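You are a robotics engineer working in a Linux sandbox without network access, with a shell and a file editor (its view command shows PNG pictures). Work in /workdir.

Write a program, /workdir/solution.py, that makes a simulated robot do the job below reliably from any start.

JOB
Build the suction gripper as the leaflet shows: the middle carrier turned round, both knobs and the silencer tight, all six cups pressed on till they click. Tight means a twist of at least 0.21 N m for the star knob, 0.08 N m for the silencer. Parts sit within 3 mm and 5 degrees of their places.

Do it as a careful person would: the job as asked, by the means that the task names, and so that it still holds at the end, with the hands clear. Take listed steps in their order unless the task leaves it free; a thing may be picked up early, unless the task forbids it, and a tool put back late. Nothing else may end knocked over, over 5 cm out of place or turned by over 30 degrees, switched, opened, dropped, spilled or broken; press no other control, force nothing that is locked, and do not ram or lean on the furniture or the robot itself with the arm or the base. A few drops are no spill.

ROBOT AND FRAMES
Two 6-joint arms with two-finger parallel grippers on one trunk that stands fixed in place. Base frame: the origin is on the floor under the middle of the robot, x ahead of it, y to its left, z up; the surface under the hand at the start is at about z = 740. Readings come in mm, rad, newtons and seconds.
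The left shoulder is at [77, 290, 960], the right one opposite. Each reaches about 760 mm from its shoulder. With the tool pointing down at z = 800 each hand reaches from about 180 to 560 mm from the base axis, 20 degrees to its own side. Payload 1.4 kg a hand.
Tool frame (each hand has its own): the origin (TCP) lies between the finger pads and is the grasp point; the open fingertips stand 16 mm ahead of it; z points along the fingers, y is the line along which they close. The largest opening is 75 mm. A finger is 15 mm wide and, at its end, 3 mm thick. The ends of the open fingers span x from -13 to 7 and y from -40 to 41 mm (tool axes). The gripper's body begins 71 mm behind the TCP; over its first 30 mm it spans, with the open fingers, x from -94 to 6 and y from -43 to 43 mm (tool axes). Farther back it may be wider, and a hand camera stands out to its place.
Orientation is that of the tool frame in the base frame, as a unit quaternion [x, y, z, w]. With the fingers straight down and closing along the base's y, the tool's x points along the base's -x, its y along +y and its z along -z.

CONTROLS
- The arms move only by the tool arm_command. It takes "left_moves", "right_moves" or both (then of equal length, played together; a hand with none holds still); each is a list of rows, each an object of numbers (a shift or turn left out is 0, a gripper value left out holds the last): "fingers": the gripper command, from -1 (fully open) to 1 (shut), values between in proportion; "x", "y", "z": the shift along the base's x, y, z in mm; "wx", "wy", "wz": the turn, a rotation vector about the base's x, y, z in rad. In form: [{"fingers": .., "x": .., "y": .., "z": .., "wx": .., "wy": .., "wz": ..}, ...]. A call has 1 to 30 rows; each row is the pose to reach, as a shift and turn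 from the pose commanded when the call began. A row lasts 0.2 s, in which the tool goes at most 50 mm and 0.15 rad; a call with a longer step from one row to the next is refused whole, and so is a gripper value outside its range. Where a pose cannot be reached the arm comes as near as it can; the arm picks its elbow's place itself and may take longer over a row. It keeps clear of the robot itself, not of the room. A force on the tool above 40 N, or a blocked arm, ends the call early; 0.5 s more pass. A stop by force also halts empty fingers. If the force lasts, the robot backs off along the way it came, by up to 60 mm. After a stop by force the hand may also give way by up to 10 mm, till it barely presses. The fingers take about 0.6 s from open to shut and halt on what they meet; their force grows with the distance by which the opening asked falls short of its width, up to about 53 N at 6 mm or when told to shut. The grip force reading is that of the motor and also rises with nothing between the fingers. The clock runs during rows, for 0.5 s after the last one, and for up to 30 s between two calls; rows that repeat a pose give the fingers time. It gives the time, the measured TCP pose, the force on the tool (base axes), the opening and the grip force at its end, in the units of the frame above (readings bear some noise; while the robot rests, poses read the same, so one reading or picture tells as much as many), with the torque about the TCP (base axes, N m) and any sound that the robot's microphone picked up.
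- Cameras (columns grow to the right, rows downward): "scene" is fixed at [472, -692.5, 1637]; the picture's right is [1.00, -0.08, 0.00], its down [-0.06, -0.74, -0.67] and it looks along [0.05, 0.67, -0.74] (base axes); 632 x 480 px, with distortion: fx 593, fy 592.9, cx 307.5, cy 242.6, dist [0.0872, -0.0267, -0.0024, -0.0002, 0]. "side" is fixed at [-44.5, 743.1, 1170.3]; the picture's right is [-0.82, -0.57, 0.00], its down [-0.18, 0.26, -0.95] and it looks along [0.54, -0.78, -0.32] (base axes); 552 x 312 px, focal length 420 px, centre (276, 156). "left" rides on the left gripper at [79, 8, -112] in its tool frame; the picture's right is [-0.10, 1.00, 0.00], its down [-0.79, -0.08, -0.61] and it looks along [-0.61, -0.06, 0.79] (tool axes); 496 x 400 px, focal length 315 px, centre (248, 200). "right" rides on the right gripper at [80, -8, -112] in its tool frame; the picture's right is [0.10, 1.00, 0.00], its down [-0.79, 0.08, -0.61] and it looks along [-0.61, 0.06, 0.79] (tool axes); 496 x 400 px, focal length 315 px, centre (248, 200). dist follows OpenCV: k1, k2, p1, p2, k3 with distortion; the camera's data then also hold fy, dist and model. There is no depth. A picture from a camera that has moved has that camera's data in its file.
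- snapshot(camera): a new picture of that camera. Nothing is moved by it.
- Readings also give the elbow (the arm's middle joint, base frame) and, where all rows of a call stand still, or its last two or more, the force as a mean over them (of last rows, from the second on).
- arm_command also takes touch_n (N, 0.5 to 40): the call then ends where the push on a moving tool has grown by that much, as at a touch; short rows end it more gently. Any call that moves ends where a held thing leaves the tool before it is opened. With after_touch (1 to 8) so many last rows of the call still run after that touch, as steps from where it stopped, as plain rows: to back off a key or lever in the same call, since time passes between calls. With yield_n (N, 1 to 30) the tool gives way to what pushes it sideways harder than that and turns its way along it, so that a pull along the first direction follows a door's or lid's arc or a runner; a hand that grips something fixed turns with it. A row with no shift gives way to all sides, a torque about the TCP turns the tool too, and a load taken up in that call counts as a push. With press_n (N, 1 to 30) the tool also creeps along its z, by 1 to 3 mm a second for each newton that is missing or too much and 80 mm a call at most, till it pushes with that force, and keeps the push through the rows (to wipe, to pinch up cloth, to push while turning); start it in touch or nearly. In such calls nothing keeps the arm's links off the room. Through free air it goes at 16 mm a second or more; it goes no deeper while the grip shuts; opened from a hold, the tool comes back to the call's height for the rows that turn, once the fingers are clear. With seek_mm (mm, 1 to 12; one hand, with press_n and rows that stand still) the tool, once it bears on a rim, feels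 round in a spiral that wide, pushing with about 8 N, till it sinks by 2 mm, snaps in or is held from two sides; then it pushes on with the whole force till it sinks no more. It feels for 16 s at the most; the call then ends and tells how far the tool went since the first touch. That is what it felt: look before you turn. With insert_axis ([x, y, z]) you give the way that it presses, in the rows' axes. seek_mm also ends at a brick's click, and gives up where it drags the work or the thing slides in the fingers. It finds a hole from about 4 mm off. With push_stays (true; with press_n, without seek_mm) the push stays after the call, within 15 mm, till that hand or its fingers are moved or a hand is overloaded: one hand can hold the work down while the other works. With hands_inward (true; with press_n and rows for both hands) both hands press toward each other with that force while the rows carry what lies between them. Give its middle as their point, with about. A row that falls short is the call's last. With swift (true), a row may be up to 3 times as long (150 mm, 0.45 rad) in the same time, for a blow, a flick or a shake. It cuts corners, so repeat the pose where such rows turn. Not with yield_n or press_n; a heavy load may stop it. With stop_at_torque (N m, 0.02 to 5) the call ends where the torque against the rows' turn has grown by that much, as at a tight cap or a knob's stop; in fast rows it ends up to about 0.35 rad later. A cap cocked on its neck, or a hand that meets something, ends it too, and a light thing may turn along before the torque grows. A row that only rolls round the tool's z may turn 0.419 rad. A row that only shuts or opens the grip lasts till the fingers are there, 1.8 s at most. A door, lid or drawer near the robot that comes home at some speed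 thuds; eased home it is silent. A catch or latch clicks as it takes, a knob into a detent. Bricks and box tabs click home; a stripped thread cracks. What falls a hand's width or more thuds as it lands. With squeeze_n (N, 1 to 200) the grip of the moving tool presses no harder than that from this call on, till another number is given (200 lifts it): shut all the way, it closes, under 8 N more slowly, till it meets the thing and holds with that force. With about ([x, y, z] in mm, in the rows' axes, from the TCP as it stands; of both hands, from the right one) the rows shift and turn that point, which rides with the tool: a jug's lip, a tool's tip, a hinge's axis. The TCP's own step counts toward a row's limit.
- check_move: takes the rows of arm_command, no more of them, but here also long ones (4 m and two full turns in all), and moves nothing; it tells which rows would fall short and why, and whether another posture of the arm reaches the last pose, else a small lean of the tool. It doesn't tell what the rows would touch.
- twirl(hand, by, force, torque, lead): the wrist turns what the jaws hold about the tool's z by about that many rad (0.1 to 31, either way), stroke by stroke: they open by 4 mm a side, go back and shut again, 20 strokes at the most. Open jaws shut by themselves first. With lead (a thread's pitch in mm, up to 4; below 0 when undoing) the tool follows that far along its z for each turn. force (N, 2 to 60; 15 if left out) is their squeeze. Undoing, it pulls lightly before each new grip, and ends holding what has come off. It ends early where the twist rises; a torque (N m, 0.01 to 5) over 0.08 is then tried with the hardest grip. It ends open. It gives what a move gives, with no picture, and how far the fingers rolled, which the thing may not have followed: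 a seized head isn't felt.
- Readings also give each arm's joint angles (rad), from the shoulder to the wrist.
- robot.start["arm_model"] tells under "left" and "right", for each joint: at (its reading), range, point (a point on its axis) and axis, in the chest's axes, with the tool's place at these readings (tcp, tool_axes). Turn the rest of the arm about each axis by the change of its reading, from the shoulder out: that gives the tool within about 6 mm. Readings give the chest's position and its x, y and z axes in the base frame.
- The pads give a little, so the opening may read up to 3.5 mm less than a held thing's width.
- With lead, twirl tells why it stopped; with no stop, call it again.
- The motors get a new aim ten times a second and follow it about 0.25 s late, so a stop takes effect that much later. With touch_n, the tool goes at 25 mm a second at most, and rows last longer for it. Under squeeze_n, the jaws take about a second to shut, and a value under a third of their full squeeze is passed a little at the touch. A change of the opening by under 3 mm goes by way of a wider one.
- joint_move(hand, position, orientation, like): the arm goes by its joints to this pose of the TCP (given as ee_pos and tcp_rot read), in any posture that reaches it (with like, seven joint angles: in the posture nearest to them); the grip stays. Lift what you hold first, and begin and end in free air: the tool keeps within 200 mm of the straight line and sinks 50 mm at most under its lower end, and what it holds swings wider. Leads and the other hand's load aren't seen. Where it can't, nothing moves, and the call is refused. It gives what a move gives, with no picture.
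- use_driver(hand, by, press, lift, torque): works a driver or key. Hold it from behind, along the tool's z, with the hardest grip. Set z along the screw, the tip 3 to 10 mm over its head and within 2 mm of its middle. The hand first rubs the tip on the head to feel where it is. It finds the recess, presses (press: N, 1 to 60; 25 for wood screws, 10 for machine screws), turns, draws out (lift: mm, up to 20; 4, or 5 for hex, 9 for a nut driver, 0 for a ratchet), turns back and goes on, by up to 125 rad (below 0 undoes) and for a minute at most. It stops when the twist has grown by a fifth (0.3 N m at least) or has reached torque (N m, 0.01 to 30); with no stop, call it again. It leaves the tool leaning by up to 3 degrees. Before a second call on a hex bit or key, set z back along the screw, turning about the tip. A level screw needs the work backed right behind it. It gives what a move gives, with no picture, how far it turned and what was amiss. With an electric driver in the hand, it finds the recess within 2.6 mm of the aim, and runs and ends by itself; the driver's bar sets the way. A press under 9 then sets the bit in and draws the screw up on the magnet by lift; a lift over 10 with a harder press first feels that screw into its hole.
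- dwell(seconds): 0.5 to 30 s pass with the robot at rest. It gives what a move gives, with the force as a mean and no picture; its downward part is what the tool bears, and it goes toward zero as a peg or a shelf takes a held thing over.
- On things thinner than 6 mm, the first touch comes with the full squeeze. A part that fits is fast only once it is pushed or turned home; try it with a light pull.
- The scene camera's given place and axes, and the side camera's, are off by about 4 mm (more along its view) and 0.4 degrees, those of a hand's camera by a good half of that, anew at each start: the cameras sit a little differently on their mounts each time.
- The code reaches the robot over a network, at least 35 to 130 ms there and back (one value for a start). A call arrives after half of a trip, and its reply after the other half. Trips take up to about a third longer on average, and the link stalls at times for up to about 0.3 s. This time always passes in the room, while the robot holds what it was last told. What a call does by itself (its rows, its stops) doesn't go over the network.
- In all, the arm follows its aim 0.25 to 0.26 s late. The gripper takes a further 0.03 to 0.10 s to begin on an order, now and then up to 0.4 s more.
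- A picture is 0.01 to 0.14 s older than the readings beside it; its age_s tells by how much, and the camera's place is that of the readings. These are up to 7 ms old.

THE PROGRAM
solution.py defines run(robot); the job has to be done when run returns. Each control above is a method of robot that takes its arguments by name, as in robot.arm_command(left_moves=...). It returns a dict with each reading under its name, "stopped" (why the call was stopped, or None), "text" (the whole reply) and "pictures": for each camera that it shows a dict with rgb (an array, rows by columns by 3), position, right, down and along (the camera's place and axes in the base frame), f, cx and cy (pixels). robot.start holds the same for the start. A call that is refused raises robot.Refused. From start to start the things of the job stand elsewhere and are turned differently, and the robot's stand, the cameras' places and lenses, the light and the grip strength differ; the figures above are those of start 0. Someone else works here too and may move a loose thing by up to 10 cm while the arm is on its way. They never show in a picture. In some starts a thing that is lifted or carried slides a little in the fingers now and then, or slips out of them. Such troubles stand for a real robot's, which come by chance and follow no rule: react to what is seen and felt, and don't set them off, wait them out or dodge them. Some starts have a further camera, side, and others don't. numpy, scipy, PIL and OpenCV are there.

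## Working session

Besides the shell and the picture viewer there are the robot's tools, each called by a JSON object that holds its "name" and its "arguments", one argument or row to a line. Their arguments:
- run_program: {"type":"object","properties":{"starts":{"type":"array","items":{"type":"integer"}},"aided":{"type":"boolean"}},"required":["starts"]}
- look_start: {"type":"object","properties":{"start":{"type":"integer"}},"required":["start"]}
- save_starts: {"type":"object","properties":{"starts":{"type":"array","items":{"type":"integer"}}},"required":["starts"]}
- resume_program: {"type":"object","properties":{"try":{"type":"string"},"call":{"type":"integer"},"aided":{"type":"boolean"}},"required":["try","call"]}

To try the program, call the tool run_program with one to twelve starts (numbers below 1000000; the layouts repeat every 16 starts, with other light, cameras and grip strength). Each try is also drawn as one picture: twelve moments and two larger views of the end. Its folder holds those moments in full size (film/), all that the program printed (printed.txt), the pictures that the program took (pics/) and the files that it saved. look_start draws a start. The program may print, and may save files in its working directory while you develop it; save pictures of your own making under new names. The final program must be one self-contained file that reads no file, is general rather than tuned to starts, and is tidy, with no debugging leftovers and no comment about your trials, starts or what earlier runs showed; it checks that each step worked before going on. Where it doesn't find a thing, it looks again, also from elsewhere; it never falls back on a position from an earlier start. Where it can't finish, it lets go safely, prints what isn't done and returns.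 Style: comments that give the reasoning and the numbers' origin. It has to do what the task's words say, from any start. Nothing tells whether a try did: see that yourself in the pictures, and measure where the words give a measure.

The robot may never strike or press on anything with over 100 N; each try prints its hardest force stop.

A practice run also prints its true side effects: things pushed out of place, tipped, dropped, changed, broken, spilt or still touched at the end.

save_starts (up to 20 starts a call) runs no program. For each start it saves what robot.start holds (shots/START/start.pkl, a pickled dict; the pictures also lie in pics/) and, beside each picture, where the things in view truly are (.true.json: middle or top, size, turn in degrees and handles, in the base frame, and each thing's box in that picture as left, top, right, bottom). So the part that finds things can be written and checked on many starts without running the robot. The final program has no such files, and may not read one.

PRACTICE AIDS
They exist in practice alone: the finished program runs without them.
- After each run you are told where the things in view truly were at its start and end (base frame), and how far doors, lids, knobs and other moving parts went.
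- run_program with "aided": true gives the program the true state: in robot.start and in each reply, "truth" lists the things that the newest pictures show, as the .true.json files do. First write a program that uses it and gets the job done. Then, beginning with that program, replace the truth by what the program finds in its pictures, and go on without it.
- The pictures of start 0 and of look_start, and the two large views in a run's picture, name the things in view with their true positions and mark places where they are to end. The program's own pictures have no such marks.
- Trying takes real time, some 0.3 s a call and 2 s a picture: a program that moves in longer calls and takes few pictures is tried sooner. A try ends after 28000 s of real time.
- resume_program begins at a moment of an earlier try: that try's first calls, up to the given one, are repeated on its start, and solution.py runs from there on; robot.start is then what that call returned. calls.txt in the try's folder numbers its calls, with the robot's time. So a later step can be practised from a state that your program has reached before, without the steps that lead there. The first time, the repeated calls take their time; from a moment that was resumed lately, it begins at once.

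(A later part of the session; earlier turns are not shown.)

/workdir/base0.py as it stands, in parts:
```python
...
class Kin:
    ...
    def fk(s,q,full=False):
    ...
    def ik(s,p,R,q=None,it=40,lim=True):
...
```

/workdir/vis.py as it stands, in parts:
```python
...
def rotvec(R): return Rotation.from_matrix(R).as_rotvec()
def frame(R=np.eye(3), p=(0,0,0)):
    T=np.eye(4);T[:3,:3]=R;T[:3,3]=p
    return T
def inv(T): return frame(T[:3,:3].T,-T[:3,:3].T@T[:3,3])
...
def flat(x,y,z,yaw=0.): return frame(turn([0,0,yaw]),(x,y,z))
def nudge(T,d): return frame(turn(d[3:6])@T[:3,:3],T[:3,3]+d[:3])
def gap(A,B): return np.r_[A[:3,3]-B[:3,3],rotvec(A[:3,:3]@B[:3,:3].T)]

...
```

```bash
cd /workdir; cat > k3.py <<'E'
from geo import *
from base0 import Kin
import pickle
np.set_printoptions(precision=2,suppress=True,linewidth=200)
for st in (0,1,2):
  start=pickle.load(open(f'shots/{st}/start.pkl','rb'))
  LOG=pickle.load(open(f'runs/004_start{st}/log.pkl','rb'))
  for h in ('left','right'):
    K=Kin(start,h);moves=[l for l in LOG if l['kind']=='move' and l['hand']==h]
    X=[];Y=[];Q=[]
    for m in moves:
        p,R,J,_=K.fk(m['qm'],True);o=m['o']
        X.append(m['qc']-m['qm']);Y.append(J.T@np.r_[np.array(o[h+'_ft_force'])/1000,o[h+'_ft_torque']]);Q.append(np.array(o[h+'_joint angles'])[K.idx]-m['qm'])
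    X=np.array(X);Y=np.array(Y);ok=np.abs(X).max(1)<.03
    print(st,h,ok.sum(),'kp',np.array([np.polyfit(X[ok,j],Y[ok,j],1) for j in range(6)]).T.ravel(),'cor',np.array([np.corrcoef(X[ok,j],Y[ok,j])[0,1] for j in range(6)]), np.std(Q,0)*1000)
    if st==0 and h=='left':
        for x,y,m in list(zip(X,Y,moves))[8:]: print((m['qm']).round(2),(x*1000).round(),y)
E
time python3 k3.py | cut -c1-220 | head -150
```

```text
0 left 124 kp [ -23.48   28.81 -105.39   47.36   -1.35   -0.39   -0.01    0.36    0.33    0.11    0.     -0.01] cor [-0.23  0.4  -0.51  0.27 -0.07 -0.03] [0.71 1.32 2.4  1.94 1.   0.88]
[-0.67  0.53  1.63  0.99  1.57 -0.15] [  3.  12.  -4. -12.  -4.   9.] [-0.07  0.75  1.65  1.03  0.04 -0.03]
[-0.01  0.26  1.68  1.21  1.57 -0.02] [ 14. -13.  -5.  22.   4.  16.] [ 0.03  0.05 -0.99 -1.05  0.04 -0.11]
[ 0.52  1.06  0.53  1.29  1.56 -0.13] [  2.  13.  20. 119.  -7.  -9.] [-0.68  2.17  3.26  3.1   0.19  0.1 ]
[ 0.69  0.83  0.99  1.02  1.68 -0.94] [  3. -12.  20.  -7.   4.  -9.] [ 0.98 -1.74 -3.3  -2.71 -0.24 -0.42]
[ 0.54  0.6   1.39  0.81  1.56 -1.22] [ -7.  -9.  -7.  -6. -16. -16.] [ 0.03 -0.79 -2.67 -2.05  0.03 -0.29]
[ 0.58  0.94  0.79  1.12  1.52 -0.21] [  4.  18. -19.  15. -10.  12.] [-0.    1.49  2.52  2.23  0.03  0.05]
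[ 0.56  0.43  1.7   0.64  1.52 -1.61] [ -3. -18.  11. -16.  -2. -10.] [ 0.32 -0.34 -1.73 -1.21 -0.11 -0.21]
[ 0.53  0.77  1.04  1.    1.45 -0.43] [ -4.  13.  -8.   9. -10.   8.] [ 0.31  0.74  2.01  1.78 -0.03  0.12]
[ 0.61  0.9   0.85  1.05  1.51 -0.16] [  2.  21. -14.   7.   6.  10.] [-0.01  1.93  3.62  3.19 -0.05  0.03]
[ 0.51  0.45  1.6   0.7   1.53 -0.08] [  0. -12.  22. -21.   5.  12.] [-0.1  -0.91 -2.54 -1.77  0.01 -0.08]
[ 0.75  0.71  1.31  0.7   1.73 -1.23] [  4.  17. -14.   4.  11.  -9.] [-0.49  0.41  1.09  0.82  0.11  0.18]
[0.72 0.84 0.98 1.03 1.8  0.67] [-2. 11. -8.  8.  4.  4.] [-0.25  1.65  2.69  2.09  0.01 -0.27]
[ 0.72  0.44  1.68  0.54  1.68 -0.43] [ -2. -16.  10. -16. -10.  -6.] [-0.16 -0.37 -1.56 -1.12  0.11 -0.06]
[0.44 0.96 0.65 1.31 1.53 1.19] [ -4.  20. -34. 114.  -5.   2.] [ 0.75  2.81  3.63  2.88  0.2  -0.66]
[ 0.57  0.84  0.97  1.12  1.47 -0.41] [  3. -16.  -1.  -6.  -7.  -7.] [ 0.06 -1.13 -2.43 -2.09  0.01 -0.09]
[ 0.55  0.98  0.66  1.31  1.56 -0.66] [ -7.  32. -38. 122.   7. -12.] [-0.59  2.72  4.01  3.43 -0.1   0.5 ]
[ 0.66  0.44  1.64  0.69  1.58 -1.71] [  1. -15.  25. -17.  -5. -14.] [ 0.09 -1.22 -2.62 -1.63  0.07 -0.25]
[0.64 0.43 1.66 0.64 1.74 0.37] [ -3. -17.   5. -10.  14.  11.] [ 0.3  -0.3  -0.86 -0.56 -0.15  0.  ]
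[ 0.78  0.63  1.45  0.68  1.88 -0.72] [  4.  15. -17.   7.  10.  -9.] [-1.18  1.02  2.61  1.77  0.28  0.2 ]
[ 0.61  0.4   1.66  0.73  1.56 -1.63] [ -4. -19.  12.  11. -11.  -8.] [ 0.39 -0.03 -1.23 -1.03 -0.11 -0.18]
[ 0.6   0.68  1.15  1.08  1.54 -0.19] [ -6.  13. -10.  11.  -8.   2.] [ 0.5   1.36  2.21  1.5  -0.12  0.03]
[ 0.51  0.64  1.39  0.81  1.42 -1.45] [ -1. -25.  15. -12. -11.  -7.] [ 0.16 -0.83 -1.97 -1.41  0.01 -0.24]
[0.49 0.9  0.74 1.35 1.59 1.46] [ -2.  16. -17.  59.  12.  12.] [ 0.17  1.83  2.68  2.18  0.11 -0.48]
[0.62 0.6  1.46 0.65 1.59 0.03] [  1. -16.   4.  -9. -10. -10.] [-0.32 -0.47 -1.67 -1.27  0.16  0.03]
[0.49 1.1  0.46 1.3  1.51 0.48] [ -6.  34. -19.  59. -11.   3.] [ 0.45  1.54  2.73  3.11 -0.01 -0.35]
[0.52 0.61 1.39 0.77 1.47 0.12] [  3. -45.  32. -46. -11.  -8.] [-0.15 -0.9  -2.57 -1.92  0.08  0.16]
[ 0.52  0.99  0.6   1.33  1.56 -0.06] [ -2.  34. -22.  54.   5.  -9.] [-0.04  2.77  3.91  3.54 -0.06  0.07]
[ 0.57  0.83  1.03  1.06  1.55 -0.38] [  4. -40.  28. -34. -10.  -6.] [-0.14 -1.68 -3.48 -2.85  0.06 -0.1 ]
[0.58 0.54 1.54 0.67 1.82 0.73] [  3. -20.  14. -19.  12.   9.] [-0.42 -0.37 -1.52 -1.15  0.11  0.08]
[ 0.56  0.51  1.58  0.63  1.53 -0.11] [ -6. -24.  16. -13. -11.  -3.] [ 0.12 -0.34 -1.24 -0.91  0.    0.03]
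[ 0.65  0.72  1.21  0.82  1.54 -0.54] [ 4.  3.  5.  4.  4. -5.] [-0.66  0.1   1.02  0.97  0.19  0.09]
[0.62 0.75 1.12 0.96 1.73 0.72] [-1. 10. -4. 10. 12.  8.] [ 0.22  1.17  2.24  1.73 -0.13 -0.23]
[0.53 0.73 1.17 0.92 1.64 0.17] [ -3. -19.   8. -12.  -7. -10.] [ 0.14 -0.22 -1.57 -1.5   0.01  0.09]
[0.53 0.73 1.17 0.92 1.63 0.17] [  2. -22.  11. -14.  -4.  -7.] [ 0.3  -0.81 -2.01 -1.63 -0.08  0.13]
[0.54 0.73 1.17 0.92 1.64 0.17] [  2. -22.  11. -14.  -6.  -8.] [ 0.09  0.38  0.66  0.46 -0.03  0.01]
[0.55 0.73 1.17 0.92 1.63 0.17] [  4. -22.  12. -14.  -4.  -8.] [-0.11 -0.14 -0.98 -0.94  0.09  0.04]
[0.56 0.73 1.16 0.93 1.64 0.17] [  2. -24.  14. -17.  -5. -10.] [-0.75  1.13  1.55  0.99  0.25 -0.06]
[0.57 0.73 1.16 0.93 1.64 0.17] [  3. -22.  13. -15.  -5.  -8.] [-0.23 -0.17 -1.01 -0.97  0.07  0.02]
[0.58 0.73 1.16 0.93 1.64 0.17] [  2. -24.  16. -16.  -7.  -6.] [ 0.26 -0.07 -0.71 -0.72 -0.1   0.06]
[0.58 0.73 1.16 0.93 1.64 0.17] [ -3. -23.  14. -16.  -6.  -4.] [ 0.07 -0.31 -1.36 -1.24 -0.03  0.05]
[0.57 0.73 1.17 0.92 1.64 0.17] [ -4. -18.   7. -11.  -5.  -3.] [ 0.36  0.52 -0.79 -1.16 -0.15  0.09]
[0.56 0.73 1.18 0.92 1.63 0.17] [ -5. -16.   2.  -8.  -3.  -3.] [-0.22  0.55  0.33  0.03  0.07 -0.04]
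[0.55 0.73 1.18 0.92 1.63 0.17] [ -7. -16.   2.  -8.  -4.  -2.] [ 0.4   1.11  1.4   0.85 -0.15  0.08]
[0.54 0.73 1.17 0.92 1.63 0.17] [ -6. -16.   4. -10.  -4.  -2.] [ 0.24  0.24 -0.02 -0.19 -0.13 -0.01]
[0.53 0.73 1.17 0.92 1.63 0.17] [ -6. -15.   3.  -8.  -3.  -2.] [-0.22 -1.03 -2.21 -1.69  0.06  0.02]
[0.52 0.73 1.18 0.92 1.63 0.17] [ -7. -15.   2.  -8.  -3.  -2.] [ 0.58 -0.57 -1.8  -1.53 -0.19  0.08]
[0.51 0.72 1.18 0.92 1.63 0.17] [ -5. -14.   0.  -7.  -3.  -1.] [ 0.48  0.08 -0.89 -0.97 -0.15  0.11]
[0.52 0.72 1.18 0.92 1.63 0.17] [  1. -15.   2.  -8.  -4.  -4.] [-0.22 -0.97 -2.55 -2.07  0.08  0.07]
[0.52 0.72 1.18 0.91 1.63 0.17] [  2. -20.   1.  -5.  -2.  -2.] [-0.08 -0.51 -1.93 -1.72  0.05  0.11]
[0.52 0.71 1.18 0.91 1.63 0.17] [  2. -19.  -1.  -3.  -2.  -4.] [ 0.04 -0.51 -1.65 -1.43 -0.    0.06]
[0.52 0.7  1.17 0.92 1.63 0.17] [  3. -24.   6.  -8.  -1.  -2.] [-0.42  0.37  0.38  0.17  0.2   0.01]
[0.52 0.69 1.17 0.92 1.63 0.17] [  2. -20.   4.  -8.  -2.  -3.] [-0.56 -0.12 -1.03 -1.03  0.2   0.02]
[0.52 0.68 1.17 0.92 1.64 0.17] [  3. -22.   3.  -7.  -5.  -3.] [ 0.04  0.26 -0.51 -0.67  0.02  0.07]
[0.52 0.68 1.17 0.92 1.63 0.17] [  5. -26.   8. -10.  -3.  -3.] [ 0.37  0.3  -1.53 -1.79 -0.14  0.15]
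[0.52 0.67 1.17 0.92 1.63 0.17] [  3. -14.   6.  -7.  -2.  -2.] [ 0.09  1.53  2.81  2.03  0.04 -0.02]
[0.52 0.67 1.17 0.92 1.64 0.17] [ 1. -4.  6. -7. -5. -4.] [-0.1   1.02  1.91  1.41  0.02  0.03]
[0.52 0.67 1.17 0.91 1.63 0.17] [ 2.  7.  4. -5. -2. -1.] [-0.08  0.68  1.9   1.61  0.06 -0.02]
[0.52 0.68 1.17 0.92 1.63 0.17] [  1.   6.  11. -10.  -4.  -3.] [-0.28  1.13  2.33  1.8   0.06 -0.05]
[0.52 0.68 1.17 0.91 1.63 0.17] [ 1. 15.  4. -3. -4. -3.] [-0.49  0.3   1.62  1.54  0.17 -0.11]
[0.52 0.7  1.17 0.91 1.63 0.17] [ 2. 12.  5. -4. -1. -3.] [-0.08  0.68  1.32  0.98  0.04 -0.01]
[0.52 0.71 1.17 0.92 1.63 0.17] [ 1. 14.  8. -7. -3. -3.] [-0.3  -0.23 -0.06  0.09  0.1  -0.02]
[0.52 0.72 1.17 0.92 1.63 0.17] [ 2.  7.  5. -5. -2. -3.] [-0.09  1.18  2.55  2.03  0.02 -0.07]
[0.52 0.72 1.17 0.92 1.63 0.17] [  3. -12.   9.  -8.  -1.  -4.] [-0.31 -0.73 -1.76 -1.42  0.14 -0.06]
[0.53 0.72 1.17 0.92 1.64 0.17] [ -1. -13.  19.  -8.  -5.  -3.] [ 0.18 -0.74 -1.09 -0.71 -0.05 -0.01]
[0.52 0.72 1.18 0.92 1.63 0.17] [  1. -14.  20. -11.  -2.  -3.] [ 0.21 -0.88 -1.45 -1.03 -0.04  0.05]
[0.52 0.72 1.19 0.92 1.63 0.17] [  1. -13.  20.  -8.  -2.  -3.] [-0.21 -0.65 -1.66 -1.36  0.1   0.01]
[0.53 0.72 1.2  0.92 1.63 0.17] [ -2. -14.  15.  -5.  -4.  -3.] [-0.94 -0.19 -0.27 -0.15  0.3  -0.12]
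[0.52 0.72 1.22 0.91 1.63 0.17] [  1. -13.   8.  -3.  -1.  -3.] [ 0.15  0.04 -0.23 -0.27 -0.08  0.02]
[0.52 0.72 1.22 0.91 1.63 0.17] [ -0. -14.  13.  -5.  -3.  -4.] [ 0.11 -0.09 -1.14 -1.12 -0.03  0.  ]
[0.52 0.72 1.22 0.92 1.63 0.17] [ -1. -14.  12.  -8.  -3.  -4.] [ 0.38 -0.95 -2.94 -2.45 -0.12  0.12]
[0.53 0.72 1.22 0.92 1.63 0.17] [ -1. -13.  -0.  -6.  -3.  -4.] [-0.22  0.33 -0.4  -0.59  0.07 -0.02]
[0.52 0.72 1.22 0.92 1.63 0.17] [  0. -11.  -8.  -5.  -2.  -3.] [ 0.24  0.4   0.57  0.38 -0.11  0.05]
[0.52 0.72 1.2  0.92 1.63 0.17] [  0. -13.  -7.  -6.  -1.  -2.] [-0.35  1.29  1.79  1.11  0.14 -0.09]
[0.53 0.72 1.19 0.91 1.63 0.17] [ -1. -10.  -1.  -3.  -3.  -4.] [-0.15 -0.36 -1.97 -1.82  0.09 -0.01]
[0.53 0.72 1.18 0.91 1.63 0.17] [-2. -9. -1. -3. -3. -4.] [-0.09  0.13 -0.5  -0.56  0.06 -0.05]
[0.52 0.72 1.17 0.91 1.63 0.17] [-0. -9. -4. -4. -2. -2.] [-0.11  1.34  2.13  1.46  0.04 -0.04]
[0.53 0.72 1.16 0.91 1.63 0.17] [-1. -7. -4. -2. -4. -2.] [-0.35 -0.61 -1.57 -1.25  0.13 -0.04]
[0.53 0.72 1.16 0.92 1.63 0.17] [ -1. -11.  21.  -9.  -4.  -4.] [-0.09 -0.36 -0.44 -0.24  0.06 -0.03]
[0.52 0.72 1.17 0.92 1.63 0.17] [  1. -11.   8.   0.  -2.  -4.] [-0.02  1.1   1.77  1.22  0.07 -0.02]
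[0.53 0.72 1.17 0.93 1.63 0.17] [ -1. -11.  12.  -3.  -2.  -4.] [-0.29 -0.47 -1.41 -1.21  0.13 -0.06]
[0.53 0.72 1.17 0.94 1.63 0.17] [-1. -9.  9. -1. -2. -2.] [ 0.14  0.4   0.58  0.35 -0.06 -0.02]
[0.52 0.72 1.17 0.95 1.63 0.17] [  0. -10.  10.   4.  -1.  -4.] [ 0.16 -0.19 -0.4  -0.33 -0.05  0.02]
[0.53 0.72 1.17 0.96 1.63 0.17] [ -1. -10.   5.  -2.  -4.  -3.] [-0.24  0.82  1.01  0.59  0.05 -0.05]
[0.52 0.72 1.18 0.96 1.63 0.17] [ 1. -9. -3.  6. -1. -3.] [-0.28  0.59  0.84  0.49  0.15 -0.03]
[0.52 0.72 1.18 0.96 1.63 0.17] [ 1. -9. -1. -4. -1. -2.] [-0.39  1.47  2.55  1.84  0.16 -0.07]
[0.52 0.72 1.18 0.96 1.63 0.17] [  1.  -9.  -0. -11.  -2.  -3.] [ 0.3   0.91  1.51  1.12 -0.14  0.04]
[0.52 0.72 1.17 0.95 1.63 0.17] [ -1. -11.   6. -15.  -5.  -3.] [ 0.1   0.23  0.35  0.26 -0.08  0.04]
[0.52 0.72 1.17 0.95 1.63 0.17] [  3. -11.  11. -22.  -2.  -3.] [ 0.1  -0.83 -1.96 -1.55 -0.02  0.13]
[0.52 0.72 1.17 0.94 1.63 0.17] [ -0.  -8.   5. -16.  -3.  -2.] [-0.07  0.1  -0.3  -0.34  0.01 -0.01]
[0.52 0.72 1.18 0.93 1.63 0.17] [  0.  -7.   0. -18.  -3.  -3.] [-0.03  0.61  1.32  1.06 -0.01 -0.02]
[0.53 0.72 1.17 0.92 1.63 0.17] [ -2.  -7.   4. -17.  -4.  -2.] [-0.22 -0.03 -0.75 -0.73  0.02  0.06]
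[0.53 0.72 1.17 0.9  1.63 0.17] [-2. -8.  4. -9. -4. -2.] [-0.08 -0.83 -2.08 -1.66 -0.01  0.02]
[0.53 0.72 1.18 0.91 1.63 0.17] [-1. -7. -0.  5. -2. -3.] [-0.03  0.75  1.19  0.79  0.01 -0.01]
[0.52 0.72 1.17 0.91 1.64 0.17] [-0. -9.  4.  3.  3. -3.] [-0.11 -1.13 -2.1  -1.55  0.01  0.01]
[0.53 0.72 1.17 0.91 1.64 0.17] [-1. -9.  5.  1. 11. -3.] [ 0.21  0.04 -1.09 -1.16 -0.14  0.04]
[0.52 0.72 1.17 0.92 1.65 0.17] [ -0. -10.   5.  -5.   9.  -1.] [-0.12  0.9   1.33  0.88 -0.03 -0.  ]
[0.52 0.72 1.17 0.92 1.67 0.17] [  1. -11.   7.  -7.   5.  -1.] [-0.03  1.77  2.8   1.88 -0.02  0.04]
[0.53 0.72 1.17 0.91 1.67 0.17] [-1. -9.  5. -3.  9. -2.] [-0.44  0.64  1.04  0.71  0.12 -0.03]
[0.53 0.72 1.17 0.91 1.68 0.17] [ -2. -12.   3.  -3.   9.  -2.] [-0.37  1.22  2.02  1.4   0.01 -0.05]
[0.53 0.72 1.18 0.91 1.68 0.17] [ -3. -10.  -0.   0.  -2.  -2.] [-0.06  0.76  0.87  0.45 -0.05  0.02]
[0.52 0.72 1.18 0.91 1.67 0.17] [ 1. -8.  0. -1. -2. -0.] [ 0.13  1.71  3.01  2.14 -0.01  0.02]
[0.53 0.72 1.17 0.91 1.66 0.17] [-1. -9.  4. -2. -4. -1.] [ 0.08 -0.02 -0.45 -0.46 -0.01  0.06]
[0.53 0.72 1.17 0.91 1.66 0.17] [-1. -8.  4. -2. -6. -1.] [ 0.18  0.49  0.67  0.41 -0.01  0.04]
[0.53 0.72 1.17 0.91 1.65 0.17] [ -1. -10.   5.  -2. -10.  -2.] [ 0.09 -0.21 -0.65 -0.55  0.03  0.05]
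[0.52 0.72 1.17 0.91 1.64 0.17] [ -0.  -8.   4.  -2. -10.  -3.] [-0.25 -0.43 -1.45 -1.29  0.16  0.02]
[0.53 0.72 1.18 0.91 1.63 0.17] [ -1.  -6.  -1.   3. -11.  -1.] [ 0.27 -0.39 -1.09 -0.94 -0.05  0.06]
[0.53 0.72 1.17 0.91 1.63 0.17] [ -3. -10.   6.  -3. -15.  -4.] [ 0.09 -0.95 -2.45 -2.01 -0.01  0.05]
[0.53 0.72 1.17 0.91 1.63 0.17] [-1. -8.  4. -4.  4. -3.] [ 0.11  1.01  0.63  0.05 -0.06 -0.  ]
[0.53 0.72 1.17 0.91 1.63 0.17] [-1. -8.  5. -4.  3.  4.] [ 0.19 -1.02 -1.91 -1.39 -0.08  0.03]
[0.53 0.72 1.17 0.91 1.63 0.18] [-1. -8.  5. -4.  2.  5.] [-0.08 -0.29 -0.27 -0.11  0.   -0.08]
[0.52 0.72 1.17 0.91 1.63 0.19] [ 1. -7.  4. -3.  4.  7.] [ 0.08 -0.81 -1.54 -1.11 -0.02  0.02]
[0.52 0.72 1.17 0.91 1.63 0.2 ] [-0. -7.  3. -3.  2.  6.] [ 0.02 -0.9  -2.32 -1.91  0.02 -0.02]
[0.52 0.72 1.18 0.91 1.63 0.21] [ 1. -7.  2. -1.  3.  9.] [ 0.09 -0.57 -1.26 -0.97  0.   -0.05]
[0.52 0.72 1.17 0.92 1.63 0.22] [ -0. -10.   5.  -6.   3.   7.] [-0.11 -0.14 -0.07  0.05  0.05 -0.11]
[0.52 0.72 1.18 0.91 1.63 0.22] [-0. -7.  1. -3.  2. -0.] [-0.34 -0.68 -1.81 -1.51  0.08  0.02]
[0.52 0.72 1.18 0.91 1.63 0.21] [ 2. -8.  2. -4.  5. -3.] [ 0.52  1.01  1.7   1.26 -0.19  0.07]
[0.52 0.72 1.17 0.92 1.63 0.2 ] [ 1. -9.  3. -5.  3. -7.] [-0.23  0.86  1.23  0.82  0.06 -0.  ]
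[0.52 0.72 1.17 0.92 1.63 0.19] [ 1. -8. 10. -7.  1. -7.] [-0.04 -0.21 -0.84 -0.75 -0.05  0.08]
[0.52 0.72 1.17 0.91 1.63 0.18] [ 0. -7.  8. -4.  2. -4.] [-0.16 -0.37 -1.28 -1.12  0.    0.09]
[0.52 0.72 1.17 0.91 1.63 0.18] [  0.  -7.   7.  -3.   2. -15.] [ 0.15 -0.5  -1.06 -0.82 -0.11  0.08]
[0.52 0.72 1.17 0.92 1.63 0.17] [ -0.  -9.   3.  -6.   1. -13.] [ 0.35 -1.29 -2.39 -1.73 -0.17  0.14]
[0.52 0.72 1.18 0.91 1.63 0.16] [  2.  -7.  -1.  -4.   4. -11.] [ 0.43  0.23  0.39  0.29 -0.13  0.05]
[0.52 0.72 1.18 0.91 1.63 0.16] [ 1. -7. -1. -4.  3.  6.] [ 0.32  1.28  1.64  0.98 -0.09 -0.06]
[-0.    0.27  1.64  1.24  1.58  0.  ] [  0. -24.  30.  -8.  -8.  -2.] [ 0.37 -0.31 -1.58 -1.25 -0.14  0.11]
[-0.56  0.03  1.79  1.32  1.59 -0.56] [ -6. -11.  14.  -1. -15.  -8.] [ 0.14 -0.3  -1.19 -0.8   0.06 -0.03]
0 right 132 kp [-40.87   1.22 -35.97  -8.68  -1.9   -5.43  -0.03   0.1    0.04   0.01   0.02   0.01] cor [-0.46  0.02 -0.18 -0.06 -0.1  -0.33] [0.67 1.2  2.06 1.64 1.1  1.06]
1 left 133 kp [-34.7   12.39 -95.8  -11.87  -1.61  -9.79  -0.02   0.25   0.2    0.31   0.02  -0.  ] cor [-0.35  0.18 -0.45 -0.07 -0.09 -0.46] [0.72 1.23 1.91 1.61 0.98 1.01]
1 right 132 kp [-40.1   16.07 -95.42  27.26  -4.41  -4.95  -0.02   0.07  -0.32  -0.14   0.02  -0.01] cor [-0.37  0.3  -0.49  0.21 -0.24 -0.25] [0.63 1.05 1.66 1.56 0.97 0.93]
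2 left 133 kp [ -28.23   24.81 -113.15   39.13   -1.75   -5.75   -0.04    0.15   -0.17    0.16    0.02   -0.01] cor [-0.32  0.35 -0.57  0.21 -0.13 -0.29] [0.62 1.31 2.34 1.85 1.07 0.99]
2 right 132 kp [ -39.79    9.45 -103.42   25.86   -2.35   -3.48   -0.03    0.21    0.28    0.09    0.03   -0.  ] cor [-0.39  0.17 -0.53  0.19 -0.13 -0.17] [0.66 1.22 2.33 1.87 0.96 1.  ]
real	0m1.196s
user	0m1.092s
sys	0m0.271s
```

```bash
cd /workdir; cat > k4.py <<'E'
from geo import *
from base0 import Kin
import pickle
np.set_printoptions(precision=2,suppress=True,linewidth=200)
D,_,_=pickle.load(open('k1.pkl','rb'))
D=[d for d in D if np.abs(d['qc']-d['q']).max()<.03];print(len(D))
Ks={(st,h):Kin(pickle.load(open(f'shots/{st}/start.pkl','rb')),h) for st in range(3) for h in('left','right')}
keys=list(Ks)
def feats(d,mode):
    s=np.sign(d['q']-d['qp']);t=d['tau'];q=d['q']-[.6,.75,1.1,1,1.57,0]
    F=dict(off=np.eye(6),tau=np.diag(t-[0,11,5.8,.6,0,0]),dirn=np.diag(s),sg=np.diag(np.tanh(t/.05)*[0,0,0,0,1,1]),lin=np.diag(q),lag=np.diag((d['qc']-d['q'])*100),quad=np.diag(q*q))
    return np.hstack([F[k] for k in mode]+[np.zeros((6,0))])
def fit(own,shared,verbose=True,fixB=False,msig=5,scale=0):
    no=6*len(own)+6;ns=6*len(shared);N=13+6*no+ns;x=np.zeros(N);x[:12]=[503,29,803,0,503,25,803,0,503,25,803,0]
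    sig=np.r_[([100,3,100,5] if fixB else [100,100,100,100])*3,1e-6+scale,np.tile(np.r_[[.7,.7,.7,msig,msig,msig],np.ones(no-6)*60],6),np.ones(ns)*50]
    x0=x.copy()
    for it in range(12):
        A=np.diag(1/sig**2);y=A@(x0-x);E=[]
        for d in D:
            i=keys.index((d['st'],d['h']));K=Ks[d['st'],d['h']];b=x[4*d['st']:][:4];F=feats(d,own);Fs=feats(d,shared);k=13+i*no
            q=d['q']+(F@x[k+6:k+no]+Fs@x[N-ns:])/1000;p,R,J,_=K.fk(q,True);mt=x[k:k+6]*[1,1,1,1e-3,1e-3,1e-3]
            C=d['C'].copy();C[:3,3]*=1+x[12]/100
            T=frame(R,p)@nudge(np.eye(4),mt);B=flat(*b[:3],b[3]/1000);S=B@C@inv(d['M']);e=gap(S,T)
            JJ=np.zeros((6,N));JJ[:,k+6:k+no]=J@F/1000;JJ[:,N-ns:]=J@Fs/1000
            JJ[:3,k:k+3]=R;JJ[3:,k+3:k+6]=R/1000;JJ[:3,12]=-B[:3,:3]@C[:3,3]/100
            JJ[:3,4*d['st']:4*d['st']+3]=-np.eye(3);JJ[:3,4*d['st']+3]=-np.cross([0,0,1],S[:3,3]-b[:3])/1000;JJ[5,4*d['st']+3]=-1e-3
            W=np.array([1,1,1,300,300,300.]);r=e*W;JJ*=W[:,None];w=1/(1+(r@r)/(9 if it>2 else 1e4))
            A+=w*JJ.T@JJ;y+=w*JJ.T@r;E.append(e)
        x+=np.linalg.solve(A,y)
    e=np.array(E)*[1,1,1,1e3,1e3,1e3]
    print(own,shared,'mad',1.48*np.median(np.abs(e),0),'rms',e.std(0))
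    if verbose: print(x[:13]);print(x[13:N-ns].reshape(6,-1).round(1));print(x[N-ns:].reshape(-1,6))
    return x,e
fit(['off'],[]);fit(['off'],[],fixB=True);fit(['off'],[],msig=30,scale=2);fit(['off'],['tau','lag','sg'],scale=2);fit(['off','lin'],['lag'],scale=2);fit(['off'],['lag','lin','quad','tau'],scale=2);x,e=fit(['off','lin','quad'],['lag'],0,scale=2)
E
time python3 k4.py
```

```text
240
['off'] [] mad [0.95 1.19 0.68 2.68 4.8  2.88] rms [1.04 1.09 1.08 3.11 5.54 2.85]
[494.82  57.11 806.93  63.37 499.81  12.62 805.63 -40.06 496.7   35.62 805.11  13.89   0.  ]
[[ -0.6  -0.2   0.3  -0.6  -0.2   0.4 -59.9  15.8 -26.1 123.4  22.   -5.7]
 [ -0.9  -0.4  -0.1  -1.1  -0.    0.9  60.2   1.8 -21.1 -37.4   1.2   2.7]
 [ -0.3  -0.    0.2  -0.5  -0.9  -0.   36.   -6.1  -9.5 -26.   -1.3  12. ]
 [  0.1   0.3   0.4  -3.7   0.3  -0.7 -49.    6.6  -2.6  64.5 -11.2   3.8]
 [ -0.4   0.1   0.4  -1.3   3.2  -0.1 -28.  -12.7   8.8  29.3 -32.3 -10.4]
 [ -0.7   0.4   0.3  -1.6   0.   -0.3  21.3  -7.2   3.2  -1.3  36.1  73.7]]
[]
['off'] [] mad [0.95 1.05 0.82 2.97 4.95 2.8 ] rms [1.13 1.17 1.17 3.32 5.63 2.86]
[497.43  47.14 808.81  34.28 499.98  17.09 805.07 -24.62 496.7   33.8  805.41   8.27   0.  ]
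[[ -1.3  -1.   -0.1   0.4   0.8   2.4 -47.9  43.5 -77.9 144.7  19.3 -20.3]
 [ -0.8  -0.5   0.1  -0.1  -0.9   1.3  45.2 -18.1   3.7 -40.5   5.4  15.5]
 [ -0.1   0.1   0.4  -0.7  -1.3  -0.3  29.8 -14.4   5.5 -31.7   1.8  20.4]
 [ -0.    0.4   0.3  -3.8   1.   -1.  -43.4  20.4 -23.1  70.2 -13.2  -5.3]
 [ -0.5   0.1   0.2  -1.2   3.5  -0.  -25.1  -9.2   2.3  31.9 -32.9 -13. ]
 [ -0.6   0.3   0.3  -2.   -0.5  -0.2  19.2 -11.4   8.7  -1.6  37.3  76.9]]
[]
['off'] [] mad [0.91 1.1  0.67 2.8  4.83 2.88] rms [0.99 0.96 1.1  3.16 5.56 2.84]
[496.03  57.11 802.8   63.11 501.18  12.89 801.57 -39.66 498.18  36.14 800.93  14.5    1.24]
[[  0.4  -0.    0.2  -0.2  -0.4   3.8 -61.4  17.6 -21.5 117.   22.   -4. ]
 [  0.2  -0.2  -0.2  -1.1   0.   10.1  58.    1.7 -14.  -44.4   0.4  -8.3]
 [  0.7   0.    0.   -0.6  -0.8  -2.5  34.4  -5.   -4.7 -32.1  -1.7   8.5]
 [  1.    0.1   0.4  -3.8   0.6  -3.3 -51.2   7.6   2.5  58.1 -11.7   4. ]
 [  0.6   0.1   0.2  -1.3   3.5  -2.2 -30.5 -11.7  14.3  22.5 -32.8 -14.4]
 [  0.2   0.2   0.1  -1.6   0.3  -0.1  20.   -5.1   7.2  -7.7  35.5  71.6]]
[]
['off'] ['tau', 'lag', 'sg'] mad [0.66 0.56 0.65 2.26 4.11 1.67] rms [0.85 0.62 1.04 2.79 4.99 1.91]
[495.93  56.91 806.35  66.07 501.6   12.52 805.11 -40.06 498.25  35.2  803.97  11.79   1.02]
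[[  0.1  -0.3   0.4  -1.3  -1.6   0.6 -61.9  16.3 -33.5 130.1  21.8  -4.2]
 [  0.2  -0.3  -0.3  -1.8  -0.2   0.7  57.8   1.5 -26.2 -33.    0.   -2.1]
 [  0.2   0.   -0.1  -0.3  -1.5  -0.1  35.8  -3.7 -18.7 -19.6  -1.3  10.7]
 [  0.5   0.2   0.2  -3.4   0.   -0.5 -51.5   7.4  -9.3  70.  -11.7   0.3]
 [ -0.    0.    0.1  -0.7   2.5   0.  -28.5 -10.2   1.7  34.  -32.5 -13.2]
 [ -0.    0.4   0.   -2.1  -0.7  -0.3  19.2  -7.6   0.6   1.2  36.4  73.1]]
[[  0.     0.79  -5.37  12.68 -28.57   7.26]
 [ -6.23  -0.76  -0.59  -0.75  -2.48  -1.49]
 [  0.     0.     0.     0.     3.01  -0.34]]
['off', 'lin'] ['lag'] mad [0.66 0.56 0.58 2.51 4.79 1.76] rms [0.83 0.59 1.02 2.76 5.07 1.84]
[496.47  56.9  807.85  65.2  501.76  13.   807.74 -40.07 496.96  34.84 805.55  11.1    1.  ]
[[ -0.2  -0.3   0.2  -1.3  -1.6   0.8 -62.9  16.7 -39.1 134.6  22.2  -5.6  -9.8  -3.5  -6.1 -14.2 -14.1   0.2]
 [  0.1  -0.3   0.   -2.   -0.6   0.7  57.3   3.6 -36.6 -24.2   0.8  -1.8  -6.1  11.7   1.9 -13.7 -14.5   0.2]
 [  0.1  -0.   -0.   -0.3  -1.3  -0.1  34.7  -4.1 -28.3  -9.6  -1.4   9.7  -2.   14.8   6.5  -5.5  -6.8   0.1]
 [  0.5   0.2   0.2  -3.2   0.7  -0.4 -50.8   9.  -21.9  80.8 -11.6   1.1  -7.6  17.1   9.   -2.   -3.1  -1. ]
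 [ -0.1   0.1   0.2  -0.9   2.8  -0.1 -26.5 -15.5   4.8  36.1 -32.2 -12.   -1.8   2.7  -5.9 -13.   -9.4   0.3]
 [ -0.    0.3   0.   -1.7  -0.3  -0.   20.5 -13.9   5.8   2.4  36.4  74.6   3.    2.3  -5.4  -8.8   3.1   0. ]]
[[-6.06 -0.76 -0.61 -0.8  -1.9  -1.46]]
['off'] ['lag', 'lin', 'quad', 'tau'] mad [0.65 0.59 0.58 2.2  3.94 1.55] rms [0.83 0.62 1.   2.53 4.89 1.84]
[494.02  56.94 809.21  65.97 500.21  12.58 806.9  -40.22 497.11  35.24 805.3   11.9    1.21]
[[ -0.3  -0.1   0.5  -2.6  -4.5   0.2 -59.9   8.5 -31.1 138.2  21.3  -2.7]
 [ -0.3  -0.4  -0.4  -1.2  -3.7   0.8  60.1  -4.6 -26.6 -23.3   0.5  -0. ]
 [ -0.3   0.   -0.1  -0.   -4.6  -0.1  37.5  -8.3 -17.7 -13.4  -0.   12.3]
 [  0.1   0.1   0.4  -2.9  -2.9  -0.3 -50.    2.   -7.   75.4 -11.6   1.8]
 [ -0.5   0.1   0.1  -0.6  -0.7  -0.1 -27.2 -13.9   3.5  38.5 -31.8 -12. ]
 [ -0.3   0.4   0.1  -2.6  -3.4  -0.3  20.8 -10.7   0.8   7.   37.5  74.6]]
[[ -6.07  -0.84  -0.66  -0.45  -1.77  -1.41]
 [  0.33   5.98 -12.78 -28.98 -35.59   0.15]
 [ -0.73 -26.48   9.2   10.27   0.02  -0.05]
 [  0.    -1.18   6.51 -18.85 -48.81  12.96]]
['off', 'lin', 'quad'] ['lag'] mad [0.63 0.56 0.53 2.41 4.25 1.7 ] rms [0.83 0.6  1.   2.66 4.99 1.81]
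real	0m23.186s
user	0m23.146s
sys	0m0.119s
```

```bash
cd /workdir; cat > k5.py <<'E'
from geo import *
from base0 import Kin
import pickle
np.set_printoptions(precision=2,suppress=True,linewidth=200)
D,_,_=pickle.load(open('k1.pkl','rb'))
D=[d for d in D if np.abs(d['qc']-d['q']).max()<.03];print(len(D))
Ks={(st,h):Kin(pickle.load(open(f'shots/{st}/start.pkl','rb')),h) for st in range(3) for h in('left','right')}
for key,K in Ks.items():
    DD=[d for d in D if (d['st'],d['h'])==key]
    T0=DD[0]['T0'];print(key,T0[:3,3],rotvec(T0[:3,:3])*1000)
    B=flat(*T0[:2,3],803,rotvec(T0[:3,:3])[2])
    E=np.array([gap(B@d['C']@inv(d['M']),d['tool']) for d in DD])*[1,1,1,1e3,1e3,1e3]
    Q=np.array([d['q'] for d in DD])
    dq=np.array([K.ik((B@d['C']@inv(d['M']))[:3,3],(B@d['C']@inv(d['M']))[:3,:3],d['q'],lim=False)[0]-d['q'] for d in DD])*1000
    print(' mean',E.mean(0),'sd',E.std(0),' dq mean',dq.mean(0),'sd',dq.std(0))
    if key==(0,'left'):
        for i in np.argsort(Q[:,2]): print(Q[i],E[i].round(1),dq[i].round())
E
time python3 k5.py
```

```text
240
(0, 'left') [503.14  29.02 804.93] [14.   -3.12 -0.95]
 mean [ 6.82 13.42 -7.34 81.21 79.46 -3.61] sd [2.55 2.12 2.13 5.56 9.48 2.9 ]  dq mean [ -23.45  123.35 -195.82  181.38   16.12  -33.13] sd [ 6.21 19.95 44.57 24.65  5.98  5.72]
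[ 0.58  0.94  0.79  1.12  1.52 -0.21] [ 3.1 16.8 -6.5 84.5 69.7 -0.4] [ -20.  181. -325.  249.   28.  -27.]
[ 0.61  0.9   0.86  1.04  1.51 -0.16] [ 4.6 16.5 -8.  81.5 66.4 -1.5] [ -22.  147. -254.  209.   22.  -31.]
[ 0.57  0.84  0.97  1.11  1.47 -0.4 ] [ 4.4 15.6 -5.6 84.1 74.9 -0.6] [ -21.  143. -239.  206.   28.  -26.]
[0.72 0.84 0.98 1.03 1.8  0.67] [ 8.1 17.1 -6.  94.  73.  -8.9] [ -29.  147. -253.  213.   14.  -43.]
[ 0.69  0.83  0.99  1.02  1.68 -0.94] [12.1 13.3  0.5 73.9 53.3 -2.7] [ -28.  138. -261.  206.   16.  -36.]
[ 0.53  0.77  1.04  1.    1.45 -0.43] [ 3.  11.4 -6.3 83.7 77.4 -3.9] [ -11.  141. -238.  208.   29.  -24.]
[0.62 0.75 1.12 0.96 1.73 0.72] [ 6.7 13.9 -6.5 86.2 81.6 -7.6] [ -23.  139. -233.  204.   15.  -36.]
[ 0.6   0.68  1.15  1.08  1.53 -0.19] [ 6.4 13.3 -4.  84.2 72.6 -9.7] [ -20.  126. -199.  181.   24.  -35.]
[0.53 0.72 1.16 0.91 1.63 0.17] [ 5.5 13.2 -8.1 77.2 86.4 -1.7] [ -21.  134. -212.  190.   17.  -29.]
[0.58 0.73 1.16 0.92 1.64 0.17] [ 6.6 15.4 -7.3 80.8 82.6 -2.8] [ -26.  128. -204.  187.   15.  -34.]
[0.52 0.67 1.17 0.92 1.63 0.17] [ 5.5 13.1 -9.8 76.8 85.6 -0.6] [ -21.  130. -197.  177.   17.  -28.]
[0.53 0.72 1.17 0.9  1.63 0.17] [ 5.3 13.1 -7.8 77.6 86.1 -2.6] [ -20.  132. -210.  189.   17.  -29.]
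[0.52 0.72 1.18 0.91 1.63 0.17] [ 5.9 12.9 -6.1 77.  84.4 -2.5] [ -20.  133. -216.  193.   18.  -29.]
[0.53 0.72 1.18 0.91 1.62 0.17] [ 5.7 13.4 -7.8 79.  85.9 -2.1] [ -21.  133. -212.  190.   19.  -29.]
[0.51 0.72 1.18 0.92 1.63 0.17] [ 4.2 10.6 -7.2 76.1 86.6 -7.2] [ -15.  133. -212.  190.   18.  -28.]
[0.53 0.72 1.18 0.91 1.63 0.22] [ 5.3 12.4 -7.2 77.  87.3 -5.2] [ -19.  135. -216.  194.   16.  -30.]
[0.52 0.72 1.18 0.96 1.63 0.17] [ 5.6 12.3 -5.6 77.6 84.8 -5.4] [ -19.  134. -215.  191.   20.  -30.]
[0.52 0.72 1.18 0.91 1.63 0.16] [ 4.9 11.7 -7.  76.6 86.  -5.1] [ -18.  132. -212.  191.   17.  -29.]
[0.53 0.72 1.18 0.91 1.68 0.17] [ 5.7 12.5 -6.9 74.1 86.  -3.4] [ -21.  131. -210.  187.   14.  -30.]
[ 0.65  0.71  1.22  0.81  1.54 -0.54] [ 7.  16.1 -8.4 83.1 66.7  2.6] [ -26.  102. -160.  162.   18.  -31.]
[0.52 0.72 1.23 0.91 1.63 0.17] [ 5.8 12.9 -5.5 77.1 88.  -5.1] [ -21.  131. -212.  193.   18.  -31.]
[ 0.75  0.71  1.31  0.71  1.73 -1.23] [10.5 16.9 -9.  93.6 70.3  0.1] [ -34.   97. -157.  168.    9.  -40.]
[ 0.51  0.64  1.39  0.81  1.42 -1.45] [ 3.8 10.2 -9.1 82.2 89.9 -6.6] [ -14.  117. -184.  189.   23.  -27.]
[ 0.54  0.6   1.4   0.8   1.56 -1.22] [ 5.  10.7 -9.2 83.6 87.5 -3.9] [ -16.  115. -172.  176.   21.  -27.]
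[ 0.78  0.63  1.45  0.68  1.88 -0.72] [11.6 16.8 -7.3 88.9 57.5 -1.1] [ -36.   79. -112.  121.   11.  -46.]
[0.62 0.6  1.46 0.65 1.59 0.03] [ 8.6 15.8 -9.6 84.6 84.2  0.1] [ -31.  111. -166.  172.    9.  -37.]
[0.59 0.54 1.54 0.67 1.82 0.73] [ 8.5 14.4 -9.1 82.8 89.3 -1.8] [ -30.  111. -162.  162.    9.  -38.]
[ 0.56  0.51  1.59  0.62  1.53 -0.1 ] [ 7.  12.1 -8.8 78.1 87.4 -5.8] [ -24.  109. -157.  165.    9.  -36.]
[ 0.51  0.45  1.6   0.7   1.53 -0.08] [ 9.3  8.9 -5.2 68.  80.2 -7.2] [ -21.  112. -167.  159.   11.  -33.]
[ 0.67  0.44  1.64  0.69  1.58 -1.71] [14.  12.1 -5.7 75.8 64.6  0.6] [ -36.   96. -151.  151.    9.  -40.]
[0.64 0.43 1.66 0.64 1.74 0.37] [ 9.1 13.4 -7.6 85.1 84.9 -7.6] [ -32.  105. -147.  153.    5.  -44.]
[ 0.61  0.39  1.67  0.73  1.57 -1.63] [  7.4  11.8 -10.5  84.1  82.2  -4.8] [ -26.  100. -133.  148.   13.  -36.]
[ 0.72  0.44  1.68  0.54  1.68 -0.43] [  9.6  15.  -10.3  90.4  70.9  -3.7] [ -34.   91. -119.  136.    5.  -44.]
[ 0.56  0.43  1.71  0.64  1.52 -1.6 ] [  6.3  10.7 -10.9  81.7  87.5  -4.9] [ -22.  101. -140.  158.   14.  -33.]
(0, 'right') [503.14  29.02 804.93] [14.   -3.12 -0.95]
 mean [ -0.33   6.57   3.85  32.05 -46.53  -7.59] sd [1.4  1.04 1.51 2.8  7.11 2.14]  dq mean [ 12.38 -49.15  79.77 -86.34   6.32  19.04] sd [ 3.97 16.74 35.43 23.05  4.65  3.33]
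(1, 'left') [502.26  18.24 801.26] [-19.91   4.65  -6.14]
 mean [ -0.25 -15.85   4.26 -26.88 -33.39   8.86] sd [1.22 0.96 1.3  4.41 5.65 2.6 ]  dq mean [ 27.85  -8.56   5.73 -37.96   8.37  36.18] sd [ 3.17 11.99 23.23 16.3   3.82  2.29]
(1, 'right') [502.26  18.24 801.26] [-19.91   4.65  -6.14]
 mean [  3.55 -21.73  -7.66 -26.8   65.01 -14.2 ] sd [1.29 1.83 1.23 7.73 4.72 4.69]  dq mean [-47.4   39.9  -47.57  76.46 -21.75 -28.36] sd [ 4.17  7.4  16.17 13.74  5.8   5.06]
(2, 'left') [508.77  34.57 804.97] [-17.48  -4.63   0.23]
 mean [ 9.82 10.83 -0.14 -7.47 38.   -4.9 ] sd [1.15 1.3  1.25 4.61 5.53 4.09]  dq mean [ -40.8    56.39 -103.17   74.7   -38.83  -35.94] sd [ 5.3  42.93 88.22 46.8   6.67  4.36]
(2, 'right') [508.77  34.57 804.97] [-17.48  -4.63   0.23]
 mean [  8.04   5.79   0.65  -1.98 -14.97 -71.91] sd [2.09 1.56 1.   9.36 8.58 2.97]  dq mean [  6.9   51.19 -92.04  35.1   34.76  72.44] sd [ 4.43 44.24 90.81 48.25  4.51  3.81]
real	0m1.952s
user	0m1.901s
sys	0m0.144s
```

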